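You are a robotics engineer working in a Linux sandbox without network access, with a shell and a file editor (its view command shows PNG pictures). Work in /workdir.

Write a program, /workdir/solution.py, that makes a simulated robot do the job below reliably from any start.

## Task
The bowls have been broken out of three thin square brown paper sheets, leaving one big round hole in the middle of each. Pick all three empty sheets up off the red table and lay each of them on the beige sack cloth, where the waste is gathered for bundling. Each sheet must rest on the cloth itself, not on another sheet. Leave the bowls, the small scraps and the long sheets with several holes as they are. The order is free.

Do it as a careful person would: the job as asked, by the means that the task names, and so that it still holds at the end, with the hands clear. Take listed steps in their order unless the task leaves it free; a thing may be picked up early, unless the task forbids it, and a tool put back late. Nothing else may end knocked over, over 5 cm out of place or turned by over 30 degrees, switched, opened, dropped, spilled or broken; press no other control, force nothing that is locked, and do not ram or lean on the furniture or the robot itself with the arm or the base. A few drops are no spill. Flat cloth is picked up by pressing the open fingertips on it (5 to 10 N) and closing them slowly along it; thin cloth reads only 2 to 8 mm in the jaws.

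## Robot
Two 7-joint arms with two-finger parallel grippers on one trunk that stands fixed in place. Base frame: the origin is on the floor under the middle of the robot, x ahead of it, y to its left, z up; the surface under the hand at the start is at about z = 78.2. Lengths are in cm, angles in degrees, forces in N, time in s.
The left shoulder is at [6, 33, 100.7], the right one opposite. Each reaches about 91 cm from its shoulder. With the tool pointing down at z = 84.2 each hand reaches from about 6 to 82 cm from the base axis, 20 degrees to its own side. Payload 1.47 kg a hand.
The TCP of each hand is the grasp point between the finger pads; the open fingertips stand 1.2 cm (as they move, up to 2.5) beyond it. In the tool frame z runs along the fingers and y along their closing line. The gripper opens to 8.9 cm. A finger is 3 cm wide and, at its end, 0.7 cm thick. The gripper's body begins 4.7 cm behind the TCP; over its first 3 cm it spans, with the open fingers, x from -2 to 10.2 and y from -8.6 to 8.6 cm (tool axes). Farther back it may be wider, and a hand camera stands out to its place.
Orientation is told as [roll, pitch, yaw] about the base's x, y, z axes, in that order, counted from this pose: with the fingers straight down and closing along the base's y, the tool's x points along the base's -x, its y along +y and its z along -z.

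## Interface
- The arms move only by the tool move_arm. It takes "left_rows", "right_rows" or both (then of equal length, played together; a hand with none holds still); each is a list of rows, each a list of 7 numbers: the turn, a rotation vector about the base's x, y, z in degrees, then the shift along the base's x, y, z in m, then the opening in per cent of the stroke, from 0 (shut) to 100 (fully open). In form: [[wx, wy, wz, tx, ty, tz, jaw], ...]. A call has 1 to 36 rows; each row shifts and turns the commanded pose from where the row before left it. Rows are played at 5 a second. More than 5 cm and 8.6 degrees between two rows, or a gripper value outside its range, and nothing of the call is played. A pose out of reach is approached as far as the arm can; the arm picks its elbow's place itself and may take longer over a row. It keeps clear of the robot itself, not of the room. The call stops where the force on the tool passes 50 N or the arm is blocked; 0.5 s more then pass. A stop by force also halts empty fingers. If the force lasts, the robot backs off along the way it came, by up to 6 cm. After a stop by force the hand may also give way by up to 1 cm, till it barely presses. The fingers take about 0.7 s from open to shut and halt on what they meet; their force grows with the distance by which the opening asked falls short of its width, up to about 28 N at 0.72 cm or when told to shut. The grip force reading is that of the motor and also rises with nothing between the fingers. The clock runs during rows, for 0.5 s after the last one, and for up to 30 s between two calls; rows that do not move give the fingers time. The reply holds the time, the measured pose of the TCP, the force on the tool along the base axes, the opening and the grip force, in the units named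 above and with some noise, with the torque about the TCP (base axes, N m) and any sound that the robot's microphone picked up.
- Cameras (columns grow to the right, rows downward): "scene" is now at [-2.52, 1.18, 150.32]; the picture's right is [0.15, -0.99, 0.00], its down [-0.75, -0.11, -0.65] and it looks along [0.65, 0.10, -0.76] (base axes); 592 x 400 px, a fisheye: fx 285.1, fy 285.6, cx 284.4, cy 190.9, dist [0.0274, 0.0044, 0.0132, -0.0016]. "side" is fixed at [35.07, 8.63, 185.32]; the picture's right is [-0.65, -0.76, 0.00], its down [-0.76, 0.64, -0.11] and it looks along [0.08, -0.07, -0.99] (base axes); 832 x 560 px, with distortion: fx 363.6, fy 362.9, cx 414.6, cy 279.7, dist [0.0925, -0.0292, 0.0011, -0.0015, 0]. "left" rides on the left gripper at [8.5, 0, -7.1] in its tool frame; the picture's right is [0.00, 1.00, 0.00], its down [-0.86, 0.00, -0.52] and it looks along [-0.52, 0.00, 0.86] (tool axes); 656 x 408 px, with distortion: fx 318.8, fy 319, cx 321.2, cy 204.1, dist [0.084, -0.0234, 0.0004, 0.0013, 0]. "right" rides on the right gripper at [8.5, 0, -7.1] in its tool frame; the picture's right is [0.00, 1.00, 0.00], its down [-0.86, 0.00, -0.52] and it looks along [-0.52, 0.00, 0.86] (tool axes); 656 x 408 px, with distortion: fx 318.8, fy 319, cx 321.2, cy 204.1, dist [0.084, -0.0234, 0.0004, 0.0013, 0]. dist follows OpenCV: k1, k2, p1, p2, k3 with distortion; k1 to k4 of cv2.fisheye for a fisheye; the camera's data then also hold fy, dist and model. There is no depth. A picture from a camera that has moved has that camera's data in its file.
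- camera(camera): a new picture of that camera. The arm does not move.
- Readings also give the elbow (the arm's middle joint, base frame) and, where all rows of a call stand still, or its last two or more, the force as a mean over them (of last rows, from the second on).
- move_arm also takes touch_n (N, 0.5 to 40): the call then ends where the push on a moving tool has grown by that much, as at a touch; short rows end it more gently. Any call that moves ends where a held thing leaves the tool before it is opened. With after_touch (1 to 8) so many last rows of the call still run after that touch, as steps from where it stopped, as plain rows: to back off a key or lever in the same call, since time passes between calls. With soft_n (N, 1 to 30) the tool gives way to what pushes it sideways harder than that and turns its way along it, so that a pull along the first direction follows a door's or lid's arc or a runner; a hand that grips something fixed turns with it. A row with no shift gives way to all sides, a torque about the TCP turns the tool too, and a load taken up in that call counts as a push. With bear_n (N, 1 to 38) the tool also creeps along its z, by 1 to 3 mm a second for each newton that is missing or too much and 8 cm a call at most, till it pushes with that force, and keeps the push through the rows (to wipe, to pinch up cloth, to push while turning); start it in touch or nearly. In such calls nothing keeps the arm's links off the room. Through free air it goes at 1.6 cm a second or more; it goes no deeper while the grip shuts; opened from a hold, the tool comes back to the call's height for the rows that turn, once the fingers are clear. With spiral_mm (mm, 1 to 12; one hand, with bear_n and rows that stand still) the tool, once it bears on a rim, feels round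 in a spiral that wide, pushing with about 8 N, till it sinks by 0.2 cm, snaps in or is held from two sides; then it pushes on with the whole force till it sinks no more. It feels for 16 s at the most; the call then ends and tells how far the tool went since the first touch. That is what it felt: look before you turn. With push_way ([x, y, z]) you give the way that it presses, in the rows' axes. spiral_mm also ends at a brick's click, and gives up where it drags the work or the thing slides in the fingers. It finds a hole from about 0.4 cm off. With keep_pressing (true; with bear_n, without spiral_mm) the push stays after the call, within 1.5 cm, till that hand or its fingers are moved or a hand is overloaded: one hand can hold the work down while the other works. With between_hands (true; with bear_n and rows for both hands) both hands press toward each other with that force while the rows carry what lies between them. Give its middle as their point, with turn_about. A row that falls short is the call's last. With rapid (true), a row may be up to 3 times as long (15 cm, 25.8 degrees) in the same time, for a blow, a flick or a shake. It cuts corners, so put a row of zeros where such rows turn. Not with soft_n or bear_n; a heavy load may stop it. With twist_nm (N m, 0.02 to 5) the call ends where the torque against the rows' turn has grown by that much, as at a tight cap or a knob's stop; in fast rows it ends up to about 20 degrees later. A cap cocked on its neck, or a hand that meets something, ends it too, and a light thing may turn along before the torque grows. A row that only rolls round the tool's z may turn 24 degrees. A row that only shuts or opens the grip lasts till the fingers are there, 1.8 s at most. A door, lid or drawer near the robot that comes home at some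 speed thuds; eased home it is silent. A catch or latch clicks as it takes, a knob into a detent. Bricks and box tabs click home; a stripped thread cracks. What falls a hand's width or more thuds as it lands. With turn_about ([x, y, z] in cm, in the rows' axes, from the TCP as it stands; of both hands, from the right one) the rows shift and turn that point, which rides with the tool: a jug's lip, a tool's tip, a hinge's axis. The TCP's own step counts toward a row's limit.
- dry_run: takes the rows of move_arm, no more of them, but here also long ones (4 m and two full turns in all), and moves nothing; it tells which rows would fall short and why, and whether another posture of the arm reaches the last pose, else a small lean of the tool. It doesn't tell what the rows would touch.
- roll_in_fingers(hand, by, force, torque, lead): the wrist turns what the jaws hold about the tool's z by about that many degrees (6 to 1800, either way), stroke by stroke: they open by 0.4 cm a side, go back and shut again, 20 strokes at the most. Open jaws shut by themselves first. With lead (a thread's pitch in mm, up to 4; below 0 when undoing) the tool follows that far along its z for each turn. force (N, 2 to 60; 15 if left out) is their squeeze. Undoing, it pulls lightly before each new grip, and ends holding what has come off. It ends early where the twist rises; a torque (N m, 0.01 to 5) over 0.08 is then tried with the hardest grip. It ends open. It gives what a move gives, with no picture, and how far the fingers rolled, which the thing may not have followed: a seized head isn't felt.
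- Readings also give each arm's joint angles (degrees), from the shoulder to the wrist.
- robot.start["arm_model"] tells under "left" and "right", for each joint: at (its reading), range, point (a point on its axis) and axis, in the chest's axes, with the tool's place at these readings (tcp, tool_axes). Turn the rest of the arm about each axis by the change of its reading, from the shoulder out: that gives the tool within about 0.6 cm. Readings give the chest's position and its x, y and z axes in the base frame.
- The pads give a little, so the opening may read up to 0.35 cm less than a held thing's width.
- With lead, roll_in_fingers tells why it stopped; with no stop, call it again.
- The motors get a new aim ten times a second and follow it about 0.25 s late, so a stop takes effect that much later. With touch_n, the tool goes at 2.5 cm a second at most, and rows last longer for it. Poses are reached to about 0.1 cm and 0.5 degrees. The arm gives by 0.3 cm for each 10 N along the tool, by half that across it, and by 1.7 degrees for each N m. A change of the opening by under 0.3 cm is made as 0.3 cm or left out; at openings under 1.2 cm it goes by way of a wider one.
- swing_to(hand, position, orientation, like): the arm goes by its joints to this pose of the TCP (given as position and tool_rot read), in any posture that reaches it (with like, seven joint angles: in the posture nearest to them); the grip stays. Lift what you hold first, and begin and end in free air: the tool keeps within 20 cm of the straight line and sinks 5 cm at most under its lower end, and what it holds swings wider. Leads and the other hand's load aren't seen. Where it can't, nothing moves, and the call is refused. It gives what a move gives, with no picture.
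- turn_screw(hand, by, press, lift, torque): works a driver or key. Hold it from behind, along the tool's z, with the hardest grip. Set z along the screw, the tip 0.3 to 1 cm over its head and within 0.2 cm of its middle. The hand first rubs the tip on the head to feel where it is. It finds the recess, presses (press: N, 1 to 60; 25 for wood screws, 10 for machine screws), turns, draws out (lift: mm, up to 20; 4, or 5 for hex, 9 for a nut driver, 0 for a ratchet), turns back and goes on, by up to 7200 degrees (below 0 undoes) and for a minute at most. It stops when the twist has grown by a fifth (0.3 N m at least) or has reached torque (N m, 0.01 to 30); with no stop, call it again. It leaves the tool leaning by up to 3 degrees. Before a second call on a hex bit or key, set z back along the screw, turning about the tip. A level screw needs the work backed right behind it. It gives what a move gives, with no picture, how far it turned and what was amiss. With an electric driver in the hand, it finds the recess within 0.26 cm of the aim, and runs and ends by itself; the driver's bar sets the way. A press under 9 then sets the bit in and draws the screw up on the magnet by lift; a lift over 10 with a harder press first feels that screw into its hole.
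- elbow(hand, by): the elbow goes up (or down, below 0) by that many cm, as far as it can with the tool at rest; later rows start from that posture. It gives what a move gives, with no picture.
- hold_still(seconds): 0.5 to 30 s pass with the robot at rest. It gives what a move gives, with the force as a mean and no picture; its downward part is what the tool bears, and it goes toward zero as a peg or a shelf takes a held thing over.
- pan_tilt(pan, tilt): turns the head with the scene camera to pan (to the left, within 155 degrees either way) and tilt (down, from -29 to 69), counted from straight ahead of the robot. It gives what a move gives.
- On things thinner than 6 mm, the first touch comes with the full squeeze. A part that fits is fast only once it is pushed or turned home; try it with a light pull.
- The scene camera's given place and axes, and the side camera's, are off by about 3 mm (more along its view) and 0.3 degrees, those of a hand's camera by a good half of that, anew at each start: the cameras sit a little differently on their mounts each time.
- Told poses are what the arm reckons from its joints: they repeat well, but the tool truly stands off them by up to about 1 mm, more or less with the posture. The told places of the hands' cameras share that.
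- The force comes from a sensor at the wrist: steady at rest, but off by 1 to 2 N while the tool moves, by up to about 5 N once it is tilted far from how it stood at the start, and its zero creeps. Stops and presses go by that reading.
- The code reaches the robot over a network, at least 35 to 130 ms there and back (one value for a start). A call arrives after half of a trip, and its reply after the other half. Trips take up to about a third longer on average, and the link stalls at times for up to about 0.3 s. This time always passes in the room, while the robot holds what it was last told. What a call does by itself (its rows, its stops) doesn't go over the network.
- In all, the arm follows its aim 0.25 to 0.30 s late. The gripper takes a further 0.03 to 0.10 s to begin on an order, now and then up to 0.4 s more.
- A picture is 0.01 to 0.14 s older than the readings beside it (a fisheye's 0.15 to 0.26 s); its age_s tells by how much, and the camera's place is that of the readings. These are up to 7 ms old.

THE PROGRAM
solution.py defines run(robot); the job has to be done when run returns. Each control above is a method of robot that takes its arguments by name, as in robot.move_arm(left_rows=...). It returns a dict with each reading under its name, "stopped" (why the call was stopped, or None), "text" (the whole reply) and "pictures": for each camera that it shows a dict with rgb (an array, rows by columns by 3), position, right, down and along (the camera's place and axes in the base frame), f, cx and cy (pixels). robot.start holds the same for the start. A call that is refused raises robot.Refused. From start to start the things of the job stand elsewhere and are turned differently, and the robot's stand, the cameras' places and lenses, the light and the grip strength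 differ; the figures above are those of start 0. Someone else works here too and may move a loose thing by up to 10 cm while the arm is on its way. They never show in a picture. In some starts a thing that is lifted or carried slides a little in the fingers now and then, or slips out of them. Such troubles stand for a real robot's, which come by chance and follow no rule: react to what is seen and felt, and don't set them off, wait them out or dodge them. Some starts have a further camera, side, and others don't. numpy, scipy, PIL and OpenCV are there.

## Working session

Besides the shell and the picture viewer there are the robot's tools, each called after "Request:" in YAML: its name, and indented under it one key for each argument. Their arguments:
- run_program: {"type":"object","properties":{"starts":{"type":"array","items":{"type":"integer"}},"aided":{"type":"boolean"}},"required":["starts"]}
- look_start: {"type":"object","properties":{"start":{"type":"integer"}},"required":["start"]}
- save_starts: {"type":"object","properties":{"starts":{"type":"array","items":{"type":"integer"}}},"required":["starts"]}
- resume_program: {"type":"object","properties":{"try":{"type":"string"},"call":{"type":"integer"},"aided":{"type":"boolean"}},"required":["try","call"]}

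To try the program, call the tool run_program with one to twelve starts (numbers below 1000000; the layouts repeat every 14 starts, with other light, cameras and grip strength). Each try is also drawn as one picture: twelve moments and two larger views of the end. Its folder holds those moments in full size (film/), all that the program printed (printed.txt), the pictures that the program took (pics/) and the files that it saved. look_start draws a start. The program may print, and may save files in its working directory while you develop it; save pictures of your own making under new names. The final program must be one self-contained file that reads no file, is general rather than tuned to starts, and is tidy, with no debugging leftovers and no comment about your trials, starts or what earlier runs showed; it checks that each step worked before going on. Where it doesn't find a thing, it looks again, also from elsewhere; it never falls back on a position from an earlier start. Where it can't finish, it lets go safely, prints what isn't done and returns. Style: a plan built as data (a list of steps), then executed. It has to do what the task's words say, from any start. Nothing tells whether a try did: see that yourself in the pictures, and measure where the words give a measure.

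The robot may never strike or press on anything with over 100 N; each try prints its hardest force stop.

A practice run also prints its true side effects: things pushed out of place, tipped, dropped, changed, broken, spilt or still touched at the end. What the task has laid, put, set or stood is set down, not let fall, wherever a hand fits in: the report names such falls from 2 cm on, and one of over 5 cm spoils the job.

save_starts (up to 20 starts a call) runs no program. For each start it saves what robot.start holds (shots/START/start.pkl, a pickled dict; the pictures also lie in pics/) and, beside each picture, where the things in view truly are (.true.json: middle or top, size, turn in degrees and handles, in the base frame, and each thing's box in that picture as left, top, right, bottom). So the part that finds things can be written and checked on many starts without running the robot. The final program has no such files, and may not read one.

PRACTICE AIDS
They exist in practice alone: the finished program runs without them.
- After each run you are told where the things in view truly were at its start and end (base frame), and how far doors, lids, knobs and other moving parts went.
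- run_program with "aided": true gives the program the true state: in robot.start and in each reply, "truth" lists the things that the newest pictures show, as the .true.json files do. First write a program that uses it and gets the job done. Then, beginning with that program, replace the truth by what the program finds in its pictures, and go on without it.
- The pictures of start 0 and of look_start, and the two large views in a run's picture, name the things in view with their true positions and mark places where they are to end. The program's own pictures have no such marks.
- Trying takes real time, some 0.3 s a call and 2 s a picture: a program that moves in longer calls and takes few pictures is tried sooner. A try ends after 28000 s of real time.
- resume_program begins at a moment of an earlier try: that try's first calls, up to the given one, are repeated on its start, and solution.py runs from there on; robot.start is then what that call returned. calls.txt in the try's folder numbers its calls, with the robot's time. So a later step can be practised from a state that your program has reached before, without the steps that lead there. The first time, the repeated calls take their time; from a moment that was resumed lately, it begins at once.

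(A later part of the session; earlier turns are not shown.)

```bash
cd /workdir/dev; cat sm.sh; ./sm.sh 045 2>&1 | head -150
```

```text
#!/bin/sh
# short summary of runs: sm.sh PREFIX
for d in /workdir/runs/$1*; do echo "== $(basename $d)"; grep -E 'Looking|DROPPED|REFUSED|While|heard|Not done|All three|survey|tow |take|inspect|left the|blocked|passed' $d/printed.txt | awk '!s[$0]++' | sed -E 's/ dry=[0-9]+//; s/ t0//g; s/waiting.*gaps/gaps/; s/ \[\] ->  ?/ /' | cut -c1-${2:-170}; done
== 045_start0
  11.2 survey laid [] gaps [] margins []
  35.8 tow 
  50.4 tow 
  64.5 tow 
  80.7 take H(8.2,0.0,-1) az 5 w 0.14
  82.3 inspect H(8.6,-0.2,-1)P(45.0,1.8,84.6 y-1 t15)
 105.2 survey laid [P(86.5,-35.3,80.0 y-18)] gaps [] margins [0.2]
 132.1 tow 
Looking again: the sheet has moved
 145.7 survey laid [P(86.3,-35.1,80.0 y-17)] gaps [] margins [0.4]
 167.0 tow 
 183.5 tow 
 198.1 take H(8.3,0.0,-5) az 0 w 0.14
 200.0 inspect H(8.6,-0.0,-6)P(45.0,1.9,84.7 y-6 t15)
 221.9 survey laid [P(68.1,-27.2,80.0 y-18) P(86.0,-35.0,80.0 y-18)] gaps [1.8] margins [1.6, 1.1]
 243.5 tow 
 261.7 tow 
 278.5 tow 
 293.3 tow 
 310.0 take H(8.2,0.0,-1) az 15 w 0.14
 311.8 inspect H(8.6,0.0,-1)P(45.1,2.0,84.6 y-2 t15)
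 333.2 survey laid [P(68.1,-27.3,80.0 y-18) P(80.2,-8.7,80.0 y-18) P(86.0,-35.1,80.0 y-17)] gaps [3.9, 1.8, 5.7] margins [1.7, 4.9, 1.3]
All three sheets lie on the cloth, side by side.
== 045_start1
   9.8 survey laid [] gaps [] margins []
  34.6 tow 
  51.3 tow 
  65.5 tow 
  80.3 take H(8.3,0.0,5) az 5 w 0.13
  81.9 inspect H(9.7,0.1,4)P(41.0,2.1,84.3 y4 t15)
 105.0 survey laid [P(79.7,-40.2,80.0 y-17)] gaps [] margins [2.3]
 132.3 tow 
Looking again: the sheet has moved
 146.7 survey laid [P(79.5,-40.1,80.0 y-17)] gaps [] margins [2.5]
 171.8 tow 
 188.5 tow 
 202.9 tow 
 221.7 take H(8.3,0.0,-5) az 25 w 0.13
 223.4 inspect H(9.7,0.1,-5)P(41.0,2.0,84.3 y-6 t15)
 244.8 survey laid [P(60.0,-32.3,80.0 y-16) P(79.2,-39.7,80.0 y-18)] gaps [2.7] margins [-1.3, 2.3]
 261.1 tow 
 281.8 tow 
 303.6 tow 
 324.6 tow 
 341.0 tow 
 355.2 tow 
 369.6 take H(8.4,1.0,-7) az 25 w 0.13
 371.3 inspect H(9.6,0.7,-8)P(40.7,1.8,84.4 y-8 t15)
 394.1 survey laid [P(59.9,-32.7,80.0 y-15) P(73.6,-13.4,80.0 y-16) P(79.4,-40.1,80.0 y-17)] gaps [4.5, 2.8, 6.2] margins [-1.2, 4.4, 2.1]
All three sheets lie on the cloth, side by side.
== 045_start2
  15.5 survey laid [] gaps [] margins []
Looking again: the sheet has moved
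  39.6 survey laid [] gaps [] margins []
  64.7 tow 
  81.7 tow 
  96.0 tow 
 115.0 take H(8.2,0.0,-3) az 5 w 0.12
 117.1 inspect H(9.3,-0.2,-3)P(45.9,1.7,84.4 y-2 t15)
 142.6 survey laid [P(85.3,-45.7,80.0 y-13)] gaps [] margins [1.1]
 168.3 tow 
 184.9 tow 
 199.4 tow 
 216.4 take H(8.3,0.0,-7) az 0 w 0.12
 218.3 inspect H(9.1,-0.2,-7)P(45.6,1.8,84.4 y-6 t15)
 241.4 survey laid [P(66.7,-37.6,80.0 y-16) P(85.3,-45.6,80.0 y-13)] gaps [2.1] margins [0.1, 1.1]
 265.6 tow 
 286.7 tow 
 306.6 tow 
 323.7 tow 
 338.2 tow 
 353.5 take H(8.2,0.0,-0) az 5 w 0.12
 355.4 inspect H(9.2,-0.1,-1)P(45.8,1.9,84.4 y-0 t15)
 378.2 survey laid [P(79.5,-18.8,80.0 y-18) P(66.7,-37.7,80.0 y-16) P(85.4,-45.7,80.0 y-13)] gaps [4.0, 6.5, 2.2] margins [4.5, 0.1, 1.2]
All three sheets lie on the cloth, side by side.
== 045_start3
  10.1 survey laid [] gaps [] margins []
  35.1 tow 
Looking again: the sheet has moved
  49.7 survey laid [] gaps [] margins []
  71.3 tow 
  88.2 tow 
 103.4 take H(8.4,0.0,12) az 20 w 0.12
 105.0 inspect H(9.5,0.6,11)P(45.8,2.7,84.4 y11 t15)
 129.3 survey laid [P(85.5,-41.6,80.0 y-17)] gaps [] margins [1.4]
 158.9 tow 
 176.0 tow 
 195.8 take H(8.8,0.0,20) az 34 w 0.2
 197.9 inspect H(10.4,0.4,20)P(46.1,2.4,84.3 y20 t15)
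 219.9 survey laid [P(67.7,-33.7,80.0 y-19) P(85.4,-41.4,80.0 y-17)] gaps [1.4] margins [1.6, 1.7]
 246.9 tow 
 268.0 tow 
 284.7 tow 
 300.0 take H(8.4,0.0,11) az 25 w 0.12
 301.7 inspect H(9.7,0.5,10)P(46.1,2.6,84.3 y10 t15)
 325.0 survey laid [P(67.7,-33.7,80.0 y-19) P(79.6,-14.7,80.0 y-19) P(85.5,-41.5,80.0 y-17)] gaps [4.2, 1.5, 6.0] margins [1.5, 5.2, 1.8]
All three sheets lie on the cloth, side by side.
== 045_start4
  10.3 survey laid [] gaps [] margins []
  37.9 tow 
  55.1 tow 
  72.6 take H(8.2,0.0,-0) az 10 w 0.12
  74.4 inspect H(9.6,0.2,-0)P(45.8,2.2,84.3 y-0 t15)
  99.1 survey laid [P(86.2,-45.8,80.0 y-14)] gaps [] margins [0.5]
 125.2 tow 
 141.1 tow 
 156.5 tow 
 171.2 take H(8.2,0.0,-3) az 0 w 0.12
 173.0 inspect H(9.2,-0.0,-3)P(45.7,1.9,84.4 y-3 t15)
 195.7 survey laid [P(67.3,-37.5,80.0 y-18) P(86.3,-45.9,80.0 y-15)] gaps [2.6] margins [0.5, 0.8]
 219.2 tow 
 239.8 tow 
 257.2 tow 
 272.3 tow 
 287.1 tow 
 301.7 take H(8.2,0.0,-3) az 10 w 0.12
 303.3 inspect H(9.2,-0.1,-3)P(45.6,1.8,84.4 y-3 t15)
 325.4 survey laid [P(80.4,-19.0,80.0 y-18) P(86.2,-45.9,80.0 y-15) P(67.2,-37.6,80.0 y-17)] gaps [6.4, 4.0, 2.6] margins [4.8, 0.9, 0.6]
All three sheets lie on the cloth, side by side.
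== 045_start5
  15.4 survey laid [] gaps [] margins []
  41.7 tow 
  58.2 tow 
  71.9 tow 
  90.2 take H(9.0,0.0,-23) az 15 w 0.2
  92.5 inspect H(9.9,0.1,-23)P(40.5,1.9,84.5 y-23 t15)
 117.2 survey laid [P(81.6,-41.4,80.0 y-16)] gaps [] margins [-0.6]
 141.0 tow 
 157.5 tow 
 171.5 tow 
 186.0 take H(9.1,0.0,24) az 29 w 0.2
 187.8 inspect H(10.3,0.4,21)P(40.8,2.5,84.3 y20 t15)
 210.8 survey laid [P(62.3,-32.8,80.0 y-19) P(80.9,-41.1,80.0 y-16)] gaps [2.3] margins [1.1, 0.9]
 237.9 tow 
 260.4 tow 
 277.1 tow 
 291.2 tow 
 304.8 tow 
 320.9 take H(8.2,0.0,-4) az 0 w 0.12
 322.7 inspect H(9.4,0.4,-4)P(40.8,2.3,84.4 y-4 t15)
 344.0 survey laid [P(74.3,-14.4,80.0 y-18) P(62.4,-32.8,80.0 y-19) P(80.9,-41.1,80.0 y-17)] gaps [3.5, 5.8, 2.2] margins [5.5, 1.3, 1.2]
All three sheets lie on the cloth, side by side.
== 045_start6
  11.2 survey laid [] gaps [] margins []
  36.2 tow 
Looking again: the sheet has moved
  51.0 survey laid [] gaps [] margins []
  75.3 tow 
  93.3 tow 
```

```bash
cd /workdir/dev; cat build.sh; wc -l p*.py; cat p1_head.py p2_vision.py
```

```text
#!/bin/sh
cd /workdir/dev
P="p1_head.py p2_vision.py p3_arms.py p4_plan.py p5_job.py"
if [ "$1" = final ]; then cat $P > ../solution.py
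else cat $P p9_debug.py $2 > ../solution.py; fi
python3 -c "import ast;ast.parse(open('/workdir/solution.py').read())"
   60 p1_head.py
  261 p2_vision.py
  142 p3_arms.py
  404 p4_old.py
  182 p4_plan.py
  402 p5_job.py
   60 p9_debug.py
   36 phantom.py
 1547 total
"""Lay the three holed paper sheets side by side on the sack cloth.

A sheet is too thin to pinch off the table, so it is slid by its hole part way over the
table's front edge, taken there by its faces, carried low, and laid down far edge first.
Lengths are in cm, angles in degrees, places in the robot's base frame.
"""
from dataclasses import dataclass

import cv2
import numpy as np
from scipy import ndimage
from scipy.optimize import least_squares
from scipy.spatial.transform import Rotation

UP = np.array([0.0, 0.0, 1.0])

SHEET_COUNT = 3
HALF_SIDE = 8.8
HOLE_RADIUS = 6.7
SHEET_RISE = 0.25           # a sheet's middle plane over the table
CLOTH_RISE = 0.5            # the cloth's hem over the table
LAID_RISE = 1.8             # a sheet's middle plane on the wavy cloth
TABLE_GUESS = 78.2          # replaced by the height felt at the first touch

BROWN = 0.065               # yellowness, over the table's, from which a pixel is paper
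RED = 0.06                  # redness from which a pixel is table


class Failed(Exception):
    """A step did not do what it should."""


def turn(axis, degrees):
    return Rotation.from_euler(axis, degrees, degrees=True).as_matrix()


def heading(degrees):
    return turn("z", degrees)[:, 0]


def bearing(way):
    return float(np.degrees(np.arctan2(way[1], way[0])))


def wrap(degrees, period):
    return (degrees + period / 2) % period - period / 2


def on_level(point, z):
    return np.array([point[0], point[1], z], float)


def apart(a, b):
    return float(np.hypot(a[0] - b[0], a[1] - b[1]))


def without(thing, things):
    return [other for other in things if other is not thing]


# ---------------------------------------------------------------------------- seeing

@dataclass
class Patch:
    """A flat rectangle: its middle, its axes (columns, the last one normal), its half sides."""
    centre: np.ndarray
    axes: np.ndarray
    half: tuple = (HALF_SIDE, HALF_SIDE)

    @property
    def yaw(self):
        return bearing(self.axes[:, 0])

    def world(self, local):
        return self.centre + np.asarray(local, float) @ self.axes[:, :2].T

    def local(self, points):
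        return (np.asarray(points, float) - self.centre) @ self.axes[:, :2]

    def corners(self):
        return self.world(np.array([[1, 1], [-1, 1], [-1, -1], [1, -1]]) * self.half)

    def grid(self, cell):
        """Points all over the patch; the first index runs along its first axis."""
        a, b = (np.arange(-h, h + cell / 2, cell) for h in self.half)
        return self.world(np.stack(np.meshgrid(a, b, indexing="ij"), axis=-1))

    def depth(self, points):
        """How far inside the outline points lie (below 0: outside)."""
        return (np.array(self.half) - np.abs(self.local(points))).min(-1)

    def margin(self, other):
        """How far the other patch stays inside this one (below 0: it sticks out)."""
        return float(self.depth(other.corners()).min())

    def gap(self, other):
        """The clear width between two patches, seen from above (below 0: they overlap)."""
        ways = np.array([heading(p.yaw + k) for p in (self, other) for k in (0, 90)]).T
        a, b = self.corners() @ ways, other.corners() @ ways
        return float(np.maximum(a.min(0) - b.max(0), b.min(0) - a.max(0)).max())


def level(centre, yaw=0.0, half=(HALF_SIDE, HALF_SIDE)):
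    return Patch(np.array(centre, float), turn("z", yaw), half)


class View:
    """One picture, with its colours split into the measures that tell the things apart."""

    def __init__(self, picture):
        self.picture = picture
        self.position = np.array(picture["position"], float)
        self.axes = np.array([picture[k] for k in ("right", "down", "along")], float).T
        r, g, b = cv2.split(cv2.GaussianBlur(picture["rgb"].astype(np.float32), (0, 0), 0.7))
        self.light = r + g + b
        self.red = (r - g) / (self.light + 100)
        self.yellow = (g - b) / (self.light + 100)
        table = (self.red > RED) & (self.red > 2 * self.yellow)
        if table.sum() > 500:
            self.yellow -= np.median(self.yellow[table])
        self.paper = self.yellow

    def accept_foil(self, cloth):
        """Count a sheet's foil side as paper too: it is bright, and less red than the cloth."""
        red, yellow = self.sample(cloth.grid(1.0), self.red, self.yellow)
        beige = red[(red < RED) & (yellow < 0.035)]
        limit = (np.median(beige) if len(beige) > 500 else 0.02) - 0.007
        foil = np.clip(BROWN + 8 * (limit - self.red), 0.0, 2 * BROWN)
        self.paper = np.maximum(self.yellow, foil * (self.light > 220))

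    def pixels(self, points):
        """Columns and rows of base-frame points; far outside where the lens cannot see them."""
        p = self.picture
        x, y, z = np.moveaxis((points - self.position) @ self.axes, -1, 0)
        k = list(p.get("dist", [])) + [0.0] * 5
        off = np.arctan2(np.hypot(x, y), z)
        if p.get("model") == "fisheye":
            seen = off < 1.1
            bent = off * np.polyval([k[3], k[2], k[1], k[0], 1.0], off ** 2)
            u, v = (w * bent / np.maximum(np.hypot(x, y), 1e-9) for w in (x, y))
        else:
            seen = off < 0.95
            a, b = (np.where(seen, w / np.maximum(z, 1e-9), 0.0) for w in (x, y))
            r2 = a * a + b * b
            gain = np.polyval([k[4], k[1], k[0], 1.0], r2)
            u = a * gain + 2 * k[2] * a * b + k[3] * (r2 + 2 * a * a)
            v = b * gain + 2 * k[3] * a * b + k[2] * (r2 + 2 * b * b)
        return (np.where(seen, p["f"] * u + p["cx"], -99.0),
                np.where(seen, p.get("fy", p["f"]) * v + p["cy"], -99.0))

    def sample(self, points, *layers):
        """The layers' values at base-frame points, NaN outside the picture."""
        columns, rows = self.pixels(points)
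        values = [ndimage.map_coordinates(layer, [rows, columns], order=1, cval=np.nan)
                  for layer in layers]
        return values if len(values) > 1 else values[0]


def sheet_template(yaw, cell):
    """Weights that sum to 1 over a paper square with a clear hole and clear surroundings."""
    span = np.arange(-16, 16 + cell / 2, cell)
    local = np.stack(np.meshgrid(span, span, indexing="ij"), axis=-1) @ turn("z", yaw)[:2, :2]
    radius, box = np.linalg.norm(local, axis=-1), np.abs(local).max(-1)
    paper = (radius > HOLE_RADIUS + 0.2) & (box < HALF_SIDE - 0.2)
    hole = radius < HOLE_RADIUS - 1.0
    around = (box > HALF_SIDE + 1.0) & (box < HALF_SIDE + 2.4)
    weights = paper / paper.sum() - 0.7 * hole / hole.sum() - 0.5 * around / around.sum()
    return weights.astype(np.float32)


def find_sheets(view, area, least=0.4):
    """The sheets that lie in the plane of a patch, best match first; no paper counts twice."""
    cell, yaws = 0.5, np.arange(-45, 45, 5.0)
    points, templates = area.grid(cell), [sheet_template(yaw, cell) for yaw in yaws]
    paper = (view.sample(points, view.paper) > BROWN).astype(np.float32)
    sheets = []
    while True:
        scores = np.array([cv2.filter2D(paper, -1, template, borderType=cv2.BORDER_CONSTANT)
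                           for template in templates])
        if scores.max() < least:
            return sheets
        k, i, j = np.unravel_index(scores.argmax(), scores.shape)
        sheets.append(Patch(points[i, j], area.axes @ turn("z", yaws[k])))
        radius = np.linalg.norm(points - points[i, j], axis=-1)
        paper[(sheets[-1].depth(points) > -0.7) & (radius > HOLE_RADIUS - 0.7)] = 0.0


def sheet_outline():
    """Points along a sheet's sides and hole, and the way off the paper at each."""
    along = np.linspace(-7.5, 7.5, 16)
    sides = [heading(a)[:2] for a in (0, 90, 180, 270)]
    spokes = [heading(a)[:2] for a in np.arange(0, 360, 6)]
    points = [HALF_SIDE * n + t * np.array([-n[1], n[0]]) for n in sides for t in along]
    points += [HOLE_RADIUS * n for n in spokes]
    return np.array(points), np.array([n for n in sides for _ in along] + [-n for n in spokes])


def trace_outline(view, sheet, reach):
    """Which outline points have a paper edge within reach, and where those edges are."""
    points, ways = sheet_outline()
    offsets = np.linspace(-reach, reach, 31)
    probes = sheet.world(points[:, None] + offsets[:, None] * ways[:, None])
    profile = view.sample(probes, view.paper)
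    inner, outer = profile[:, :3].mean(1), profile[:, -3:].mean(1)
    found = (inner > BROWN) & (inner - outer > 0.035) & np.isfinite(profile).all(1)
    share = np.clip((profile[found] - outer[found, None]) / (inner - outer)[found, None], 0, 1)
    shift = reach * (2 * share.mean(1) - 1)
    return found, sheet.world(points[found] + shift[:, None] * ways[found])


def fit_sheet(view, sheet, least=0.3):
    """Shift and turn a sheet in its plane until its outline fits the picture, or None.

    Blur makes the paper look narrower at every edge, and an error in height scales it.
    """
    _, ways = sheet_outline()
    on_hole = np.arange(len(ways)) >= 64

    def changed(change):
        return Patch(sheet.world(change[:2]), sheet.axes @ turn("z", change[2]))

    def misses(change):
        blur, scale = change[3:]
        hits = changed(change).local(edges) * (1 + scale)
        return blur + np.where(on_hole[found], HOLE_RADIUS - np.linalg.norm(hits, axis=1),
                               (hits * ways[found]).sum(1) - HALF_SIDE)

    best = np.zeros(5)
    for reach in (1.5, 1.4, 1.2):
        found, edges = trace_outline(view, changed(best), reach)
        if found.mean() < least * 0.6:
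            return None
        best = least_squares(misses, best, loss="cauchy", f_scale=0.25,
                             bounds=([-3, -3, -20, -0.4, -0.08], [3, 3, 20, 0.5, 0.08])).x
    return changed(best) if (np.abs(misses(best)) < 0.5).sum() >= least * len(ways) else None


def measure_sheets(view, area):
    fits = [fit_sheet(view, sheet) for sheet in find_sheets(view, area)]
    return [sheet for sheet in fits if sheet]


def find_edge(view, z, y_from, y_to):
    """The table's front edge as the factors of x = a * y + b, or None."""
    cell = 0.1
    strip = Patch(np.array([32.0, (y_from + y_to) / 2, z]), np.eye(3), (20, (y_to - y_from) / 2))
    points = strip.grid(cell)[:, ::5]
    red, yellow = view.sample(points, view.red, view.yellow)
    table = ndimage.binary_opening((red > RED) & (yellow < 0.035), np.ones((12, 1)))
    rows, columns = table.argmax(0), np.arange(table.shape[1])
    before = np.maximum(rows - 8, 0)
    bare = (rows > 8) & (red[before, columns] < 0.7 * RED)
    x, y = points[rows[bare], columns[bare], :2].T
    if len(x) < 12:
        return None
    lines = [(a, b) for a in np.linspace(-0.15, 0.15, 31) for b in (x - a * y)[::2]]
    near = max((np.abs(x - a * y - b) < 0.35 for a, b in lines), key=np.sum)
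    if near.sum() < max(12, 0.5 * len(x)) or np.ptp(y[near]) < 12:
        return None
    return np.polyfit(y[near], x[near], 1)


def fit_rectangle(points, votes, patch):
    """Turn a patch and move its sides, so that it holds the largest sum of votes."""
    near = np.all(np.abs(patch.local(points)) < np.array(patch.half) + 7, axis=-1) & (votes != 0)
    points, votes = points[near], votes[near]
    fits = []
    for yaw in patch.yaw + np.arange(-8, 8.1, 0.5):
        frame = Patch(patch.centre, turn("z", yaw))
        local = frame.local(points)
        bounds = np.array([[-h, h] for h in patch.half])
        for axis in (0, 1, 0, 1):
            low, high = bounds[1 - axis]
            band = (local[:, 1 - axis] > low) & (local[:, 1 - axis] < high)
            order = np.argsort(local[band, axis])
            places, total = local[band, axis][order], np.cumsum(votes[band][order])
            start = np.where(places < 0, total, np.inf).argmin()
            end = np.where(places > 0, total, -np.inf).argmax()
            bounds[axis] = places[start], places[end]
        fits.append((total[end] - total[start],
                     Patch(frame.world(bounds.mean(1)), frame.axes, tuple(np.ptp(bounds, 1) / 2))))
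    return max(fits, key=lambda fit: fit[0])[1]


def find_cloth(view, z, sheets, rough=None):
    """The largest beige rectangle in reach; its first axis points away from the robot."""
    cell = 0.5
    points = Patch(np.array([80.0, 0.0, z]), np.eye(3), (50, 80)).grid(cell)
    red, yellow, light = view.sample(points, view.red, view.yellow, view.light)
    covered = np.zeros(red.shape, bool)
    for sheet in sheets:
        covered |= np.abs(sheet.local(points)).max(-1) < HALF_SIDE + 1.0
    table = (red > RED) & (yellow < 0.035)
    if not table.any():
        return None
    usual = np.median(light[table])
    beige = (red - yellow < 0.45 * np.median((red - yellow)[table])) & (light > 1.1 * usual)
    beige &= (yellow > -0.005) & (yellow < BROWN) & ~covered
    if rough is None:
        solid = ndimage.binary_opening(ndimage.binary_closing(beige | covered, iterations=2),
                                       iterations=6)
        labels, count = ndimage.label(solid)
        if not count:
            return None
        largest = 1 + np.argmax(ndimage.sum(beige, labels, range(1, count + 1)))
        spots = points[labels == largest][:, :2].astype(np.float32)
        middle, sides, angle = cv2.minAreaRect(spots)
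        yaw = wrap(angle, 90)
        sides = sides[::-1] if round((angle - yaw) / 90) % 2 else sides
        rough = Patch(on_level(middle, z), turn("z", yaw), (sides[0] / 2, sides[1] / 2))
    hidden = covered | ~(light > 0.45 * usual)
    votes = np.where(hidden, 0.0, np.where(beige, 1.0, -1.0))
    if min(rough.half) < HALF_SIDE:
        return None
    cloth = fit_rectangle(points, votes, fit_rectangle(points, votes, rough))
    inside = np.all(np.abs(cloth.local(points)) < cloth.half, axis=-1)
    if min(cloth.half) < 1.8 * HALF_SIDE or votes[inside].sum() < 0.6 * (~hidden)[inside].sum():
        return None
    return cloth
```

```bash
cd /workdir/dev; cat p3_arms.py p4_plan.py
```

```text
# ---------------------------------------------------------------------------- moving

STROKE = 8.87
TIP = 2.42                  # how far the fingertips stand beyond the TCP, shut or nearly so
DOWN = np.diag([-1.0, 1.0, -1.0])
SHOULDERS = {"left": np.array([6.0, 33.0]), "right": np.array([6.0, -33.0])}
UPRIGHT_REACH = 62.0        # from a shoulder; farther out the hand has to lean
UPRIGHT_POSTURE = [80.0, -30.0, -45.0, 115.0, -20.0, 85.0, -140.0]
LYING_POSTURE = [60.0, 15.0, 30.0, 140.0, -90.0, 70.0, 65.0]


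@dataclass
class Pose:
    """Where a hand is to be: its TCP, its tool axes (columns) and its opening."""
    position: np.ndarray
    axes: np.ndarray
    opening: float

    def shifted(self, shift):
        return Pose(self.position + shift, self.axes, self.opening)


def upright(position):
    return Pose(np.array(position, float), DOWN, STROKE)


def watching(hand, spot, target):
    """A pose at or short of a spot, from which the hand's camera sees past the fingers."""
    shoulder = on_level(SHOULDERS[hand], spot[2])
    position = shoulder + (spot - shoulder) * min(1.0, 55 / apart(spot, shoulder))
    way = target - position
    lean = np.degrees(np.arctan2(np.hypot(way[0], way[1]), -way[2])) - 23.0
    return Pose(position, turn("z", bearing(way)) @ turn("y", -lean) @ DOWN, STROKE)


def towing(hand, start, course):
    """Tool axes for a tow: upright and narrow side first, or leaning where that cannot reach."""
    side, out = 1 if hand == "left" else -1, start[:2] - SHOULDERS[hand]
    lean = min(2.2 * (np.linalg.norm(out) - UPRIGHT_REACH), 40.0)
    if lean <= 0:
        return turn("z", 60 * side + wrap(course - 60 * side, 180)) @ DOWN
    return turn("z", bearing(out)) @ turn("y", -lean) @ turn("z", 90 * side) @ DOWN


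def lying(pitch):
    """Tool axes with one finger over the other, pointing along x and down by pitch."""
    return turn("y", pitch - 90) @ turn("z", -90) @ DOWN


def rows_between(start, end, step, step_turn):
    spin = Rotation.from_matrix(end.axes @ start.axes.T).as_rotvec(degrees=True)
    shift = end.position - start.position
    count = int(max(np.linalg.norm(shift) / step, np.linalg.norm(spin) / step_turn)) + 1
    openings = np.linspace(start.opening, end.opening, count + 1)[1:]
    return [[float(v) for v in (*spin / count, *shift / count / 100, min(100, 100 * o / STROKE))]
            for o in openings]


class Arms:
    """The robot's controls in terms of poses, with the newest readings."""

    def __init__(self, robot):
        self.robot = robot
        self.reading = dict(robot.start)
        self.opening = {hand: self.width(hand) for hand in ("left", "right")}

    def call(self, control, **arguments):
        try:
            reply = getattr(self.robot, control)(**arguments)
        except self.robot.Refused as refusal:
            raise Failed(f"{control} was refused: {refusal}") from refusal
        self.reading.update(reply)
        return reply

    def view(self, camera):
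        return View(self.call("camera", camera=camera)["pictures"][camera])

    def width(self, hand):
        return self.reading[f"{hand}_gripper_width"]

    def pose(self, hand):
        return Pose(np.array(self.reading[f"{hand}_position"], float),
                    turn("xyz", self.reading[f"{hand}_tool_rot"]) @ DOWN, self.opening[hand])

    def rows(self, hand, path, step, step_turn):
        return [row for start, end in zip([self.pose(hand), *path], path)
                for row in rows_between(start, end, step, step_turn)]

    def play(self, hand, path, step=4.0, step_turn=7.0, **options):
        """Go along a path of poses; returns why the hand was stopped, or None."""
        rows = self.rows(hand, path, step, step_turn)
        for first in range(0, len(rows), 36):
            part = rows[first:first + 36]
            stopped = self.call("move_arm", **{f"{hand}_rows": part}, **options)["stopped"]
            self.opening[hand] = part[-1][-1] * STROKE / 100
            if stopped:
                return stopped
        return None

    def is_at(self, hand, goal, within=0.6):
        now = self.pose(hand)
        off = Rotation.from_matrix(goal.axes @ now.axes.T).magnitude()
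        return np.linalg.norm(goal.position - now.position) < within and np.degrees(off) < 3

    def follow(self, hand, path, **options):
        """Go along a path, with a second go at its end if the hand stays short of it."""
        stopped = self.play(hand, path, **options)
        if not stopped and not self.is_at(hand, path[-1]):
            stopped = self.play(hand, path[-1:], **options)
        return stopped

    def move(self, hand, *path, **options):
        """Go along a path, and fail unless the hand gets to its end."""
        stopped = self.follow(hand, path, **options)
        if stopped or not self.is_at(hand, path[-1]):
            raise Failed(f"the {hand} hand did not get there: {stopped or 'out of reach'}")

    def swing(self, hand, goal, posture):
        """Go through free air by the joints, ending near a posture far from their limits."""
        angles = Rotation.from_matrix(goal.axes @ DOWN).as_euler("xyz", degrees=True)
        self.call("swing_to", hand=hand, position=goal.position.tolist(),
                  orientation=angles.tolist(), like=posture)

    def set_jaws(self, hand, opening):
        self.opening[hand] = opening
        self.call("move_arm", **{f"{hand}_rows": [[0.0] * 6 + [100 * opening / STROKE]]})

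    def can_reach(self, hand, path):
        rows = self.rows(hand, path, 400.0, 360.0)
        return "every row is in reach" in self.call("dry_run", **{f"{hand}_rows": rows})["text"]

    def touch_down(self, hand, lowest, sure_below):
        """Sink until the hand touches; a stop above sure_below counts once it repeats."""
        for _ in range(5):
            before = self.pose(hand)
            goal = Pose(on_level(before.position, lowest), before.axes, before.opening)
            if not self.play(hand, [goal], step=0.3, touch_n=2.5):
                return False
            z = self.pose(hand).position[2]
            if z < sure_below or before.position[2] - z < 0.2:
                break
        return True


# ---------------------------------------------------------------------------- planning

HOLD_BACK = 3.3             # a sheet at the edge has its middle this far inside it
STAGING = 8.0               # slanting tows end this far inside, where a skid does no harm
SPOTS = np.arange(2.0, 20.1, 2.0)       # where along the edge the right hand can take it
BEST_SPOT = 12.0
BITE = 3.0                  # how far the fingers reach over the sheet
ENTRY_PITCH, CARRY_PITCH, LAY_PITCH, LEAVE_PITCH = 30.0, 15.0, 20.0, 36.0
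ENTRY_OPENING = 4.0
CARRY_HEIGHT = 4.2          # of the sheet's far side over the table
LAY_CREEP = 0.6             # a sheet slides this far forward as the jaws open
WANTED_GAP, WANTED_MARGIN = 2.8, 1.1
LEAST_MARGIN = -2.5         # the cloth's hem is not straight, so a corner may seem to stick out
REGIONS = [(1, -1), (-1, -0.9), (-0.45, 1), (1, 1), (-1, 1)]    # of the cloth, in order of use


@dataclass(frozen=True)
class Stance:
    """How the fingers stand in a sheet's hole to tow it."""
    opening: float
    tip: float              # of the fingertips beyond the TCP
    turn: float             # 0: the narrow side leads; 90: one finger follows the other
    lead: float             # they are set down this far ahead of the sheet's middle
    lag: float              # and the middle then trails them by this


SHUT = Stance(0.0, TIP, 0.0, 2.0, 5.3)
NEAR_RIM = Stance(0.0, TIP, 0.0, 3.5, 5.3)      # for a short way over the cloth
SPREAD = Stance(STROKE, 1.22, 90.0, 0.0, 1.6)   # the rear finger stops a sheet that skids ahead


@dataclass
class Hold:
    """How a sheet lies in the right hand: its middle from the TCP, and its turn."""
    ahead: float
    left: float
    yaw: float

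    def sheet(self, tool):
        plane = tool.axes[:, [2, 0, 1]]
        return Patch(tool.position + plane @ [self.ahead, self.left, 0],
                     plane @ turn("z", self.yaw))

    def rim(self):
        """How far short of the sheet's middle the fingers' line meets its outline."""
        inward = [heading(self.yaw + k) for k in (-90, 0, 90)]
        return min((HALF_SIDE - self.left * n[1]) / n[0] for n in inward if n[0] > 0.01)

    def tool(self, flat, height, slope, pitch=None, opening=0.0):
        """The hand's pose for a sheet that would lie like the flat patch if let down.

        Its far side is at the given height, and it rises from there by slope. Open jaws may
        be steeper than that, by pitch; the near side then lies on the lower finger.
        """
        tilted = turn("z", flat.yaw) @ turn("y", slope)
        middle = on_level(flat.centre, height) + HALF_SIDE * (heading(flat.yaw) - tilted[:, 0])
        plane = tilted @ turn("z", -self.yaw)
        contact = middle - plane @ [self.rim(), self.left, 0]
        axes = plane @ lying(0.0 if pitch is None else pitch - slope)
        return Pose(contact + axes @ [0, opening / 2, self.rim() - self.ahead], axes, opening)


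def slack(pitch, slope):
    """The opening at which a sheet lies loosely between fingers that are steeper than it."""
    return BITE * np.sin(np.radians(pitch - slope)) + 1.25


def grips(sheet, edge):
    """The ways to take a sheet that hangs over the edge, best first: (sheet, hold)."""
    options = []
    for azimuth in np.arange(0.0, 46.0, 5.0):
        flat = level(sheet.centre, azimuth + wrap(sheet.yaw - azimuth, 90))
        frame = level(sheet.centre, azimuth)
        for left in np.arange(-4.0, 4.1, 1.0):
            hold = Hold(0.0, left, flat.yaw - azimuth)
            depth = hold.rim() - BITE
            hold.ahead = depth + TIP
            tips = frame.world([[-depth, -left - 1.5], [-depth, -left + 1.5]])
            to_table = (np.polyval(edge, tips[:, 1]) - tips[:, 0]).min()
            into_palm = -frame.local(flat.corners())[:, 0].min() - hold.ahead
            if to_table > 1.0 and into_palm < 3.5 and abs(hold.yaw) <= 35:
                cost = abs(left) + 0.15 * abs(hold.yaw) + 0.05 * abs(azimuth - 25)
                options.append((cost, flat, hold))
    return [option[1:] for option in sorted(options, key=lambda option: option[0])]


def grip_path(sheet, hold):
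    """The hand's poses over the overhang, before it, round it, and on the way up with it."""
    z = sheet.centre[2]
    entry = hold.tool(sheet, z - 0.85, 0.0, ENTRY_PITCH, ENTRY_OPENING)
    before = entry.shifted(-(4.8 + 0.04 * abs(hold.yaw)) * entry.axes[:, 2])
    lift = []
    for share in (0.0, 0.35, 0.7, 1.0):
        slope, pitch = share * CARRY_PITCH, ENTRY_PITCH + share * (CARRY_PITCH - ENTRY_PITCH)
        lift.append(hold.tool(sheet, z + 0.3, slope, pitch, slack(pitch, slope)))
    return [before.shifted(5 * UP), before, entry, *lift]


def lay_path(place, hold, table):
    """The hand's poses over a place, with the far side down, and lowering the near side."""
    start, far = level(place.centre - LAY_CREEP * heading(place.yaw), place.yaw), table + 1.0
    lowering = [hold.tool(start, far, slope, pitch, slack(pitch, slope))
                for slope, pitch in ((14, 29), (9, LEAVE_PITCH))]
    return [hold.tool(start, table + CARRY_HEIGHT, LAY_PITCH), hold.tool(start, far, LAY_PITCH),
            *lowering]


def crowding(sheet, route, obstacles):
    """How much nearer than it should, and than at first, a sheet passes things on a route."""
    stops = [sheet.centre, *route]
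    places = [level(place, sheet.yaw) for a, b in zip(stops, stops[1:])
              for place in np.linspace(a, b, 12)]
    return sum(max(0.0, min(2.0, sheet.gap(thing)) - min(place.gap(thing) for place in places))
               for thing in obstacles)


def choose_slide(candidates, sheets, edge, cloth):
    """The sheet with the shortest clear route to just before a spot on the edge, and that route."""
    options = []
    for sheet in candidates:
        x, y, z = sheet.centre
        obstacles = [cloth, *without(sheet, sheets)]
        for along in SPOTS:
            front = np.polyval(edge, along)
            spot, stage = (np.array([front + inside, along, z]) for inside in (HOLD_BACK, STAGING))
            routes = [[stage], [np.array([stage[0], y, z]), stage],
                      [np.array([min(max(x, stage[0]), front + 19), along, z]), stage]]
            if abs(y - along) <= 1.0 and x < stage[0]:
                routes = [[]]
            for route in routes:
                length = sum(map(apart, [sheet.centre, *route], [*route, spot])) + 10 * len(route)
                cost = length + 1.5 * abs(along - BEST_SPOT)
                cost += 40 * crowding(sheet, [*route, spot], obstacles)
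                options.append((cost, sheet, route))
    return min(options, key=lambda option: option[0])[1:]


def free_places(cloth, sheets, twists):
    """Places on the cloth clear of the sheets, best first; far before near leaves the hand room."""
    inset = np.minimum(np.array(cloth.half) - HALF_SIDE - WANTED_MARGIN, HALF_SIDE + WANTED_GAP)
    nudges = [np.array([a, b]) for a in np.arange(-2, 6.1, 0.5) for b in np.arange(-3, 4.1, 1.0)]

    def room(place):
        gap = min((place.gap(sheet) for sheet in sheets), default=np.inf)
        return min(gap / WANTED_GAP, (cloth.margin(place) + 2) / (WANTED_MARGIN + 2), 0.99)

    options = []
    for rank, region in enumerate(REGIONS):
        for twist in twists:
            usual = cloth.world(inset * region)
            place = max((level(cloth.world((inset - nudge) * region), cloth.yaw + twist)
                         for nudge in nudges),
                        key=lambda place: room(place) - 0.03 * apart(place.centre, usual))
            if room(place) > 0.2:
                options.append((0.6 * rank + 0.02 * abs(twist) - room(place)
                                - 10 * min(room(place), 0.5), place))
    return [place for _, place in sorted(options, key=lambda option: option[0])]


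def pushed_in(sheet, cloth):
    """The nearest place at which a sheet lies wholly on the cloth."""
    middle = cloth.local(sheet.centre)
    spread = np.abs(cloth.local(sheet.corners()) - middle).max(0)
    limit = np.array(cloth.half) - spread - WANTED_MARGIN
    return level(cloth.world(np.clip(middle, -limit, limit)), sheet.yaw)


def leaves_room(cloth, laid):
    """Whether the sheets still to come find places beside those that are laid."""
    return len(laid) >= SHEET_COUNT or any(leaves_room(cloth, [*laid, place])
                                           for place in free_places(cloth, laid, [0]))


def sort_sheets(sheets, cloth):
    """Split the sheets into those that are well laid and those that have to be moved."""
    laid = [sheet for sheet in sheets if cloth.margin(sheet) > LEAST_MARGIN
            and all(sheet.gap(other) > 0.0 for other in without(sheet, sheets))]
    while laid and not leaves_room(cloth, laid):
        laid = without(min(laid, key=lambda sheet: apart(sheet.centre, cloth.centre)), laid)
    return laid, [sheet for sheet in sheets if not any(sheet is done for done in laid)]
```

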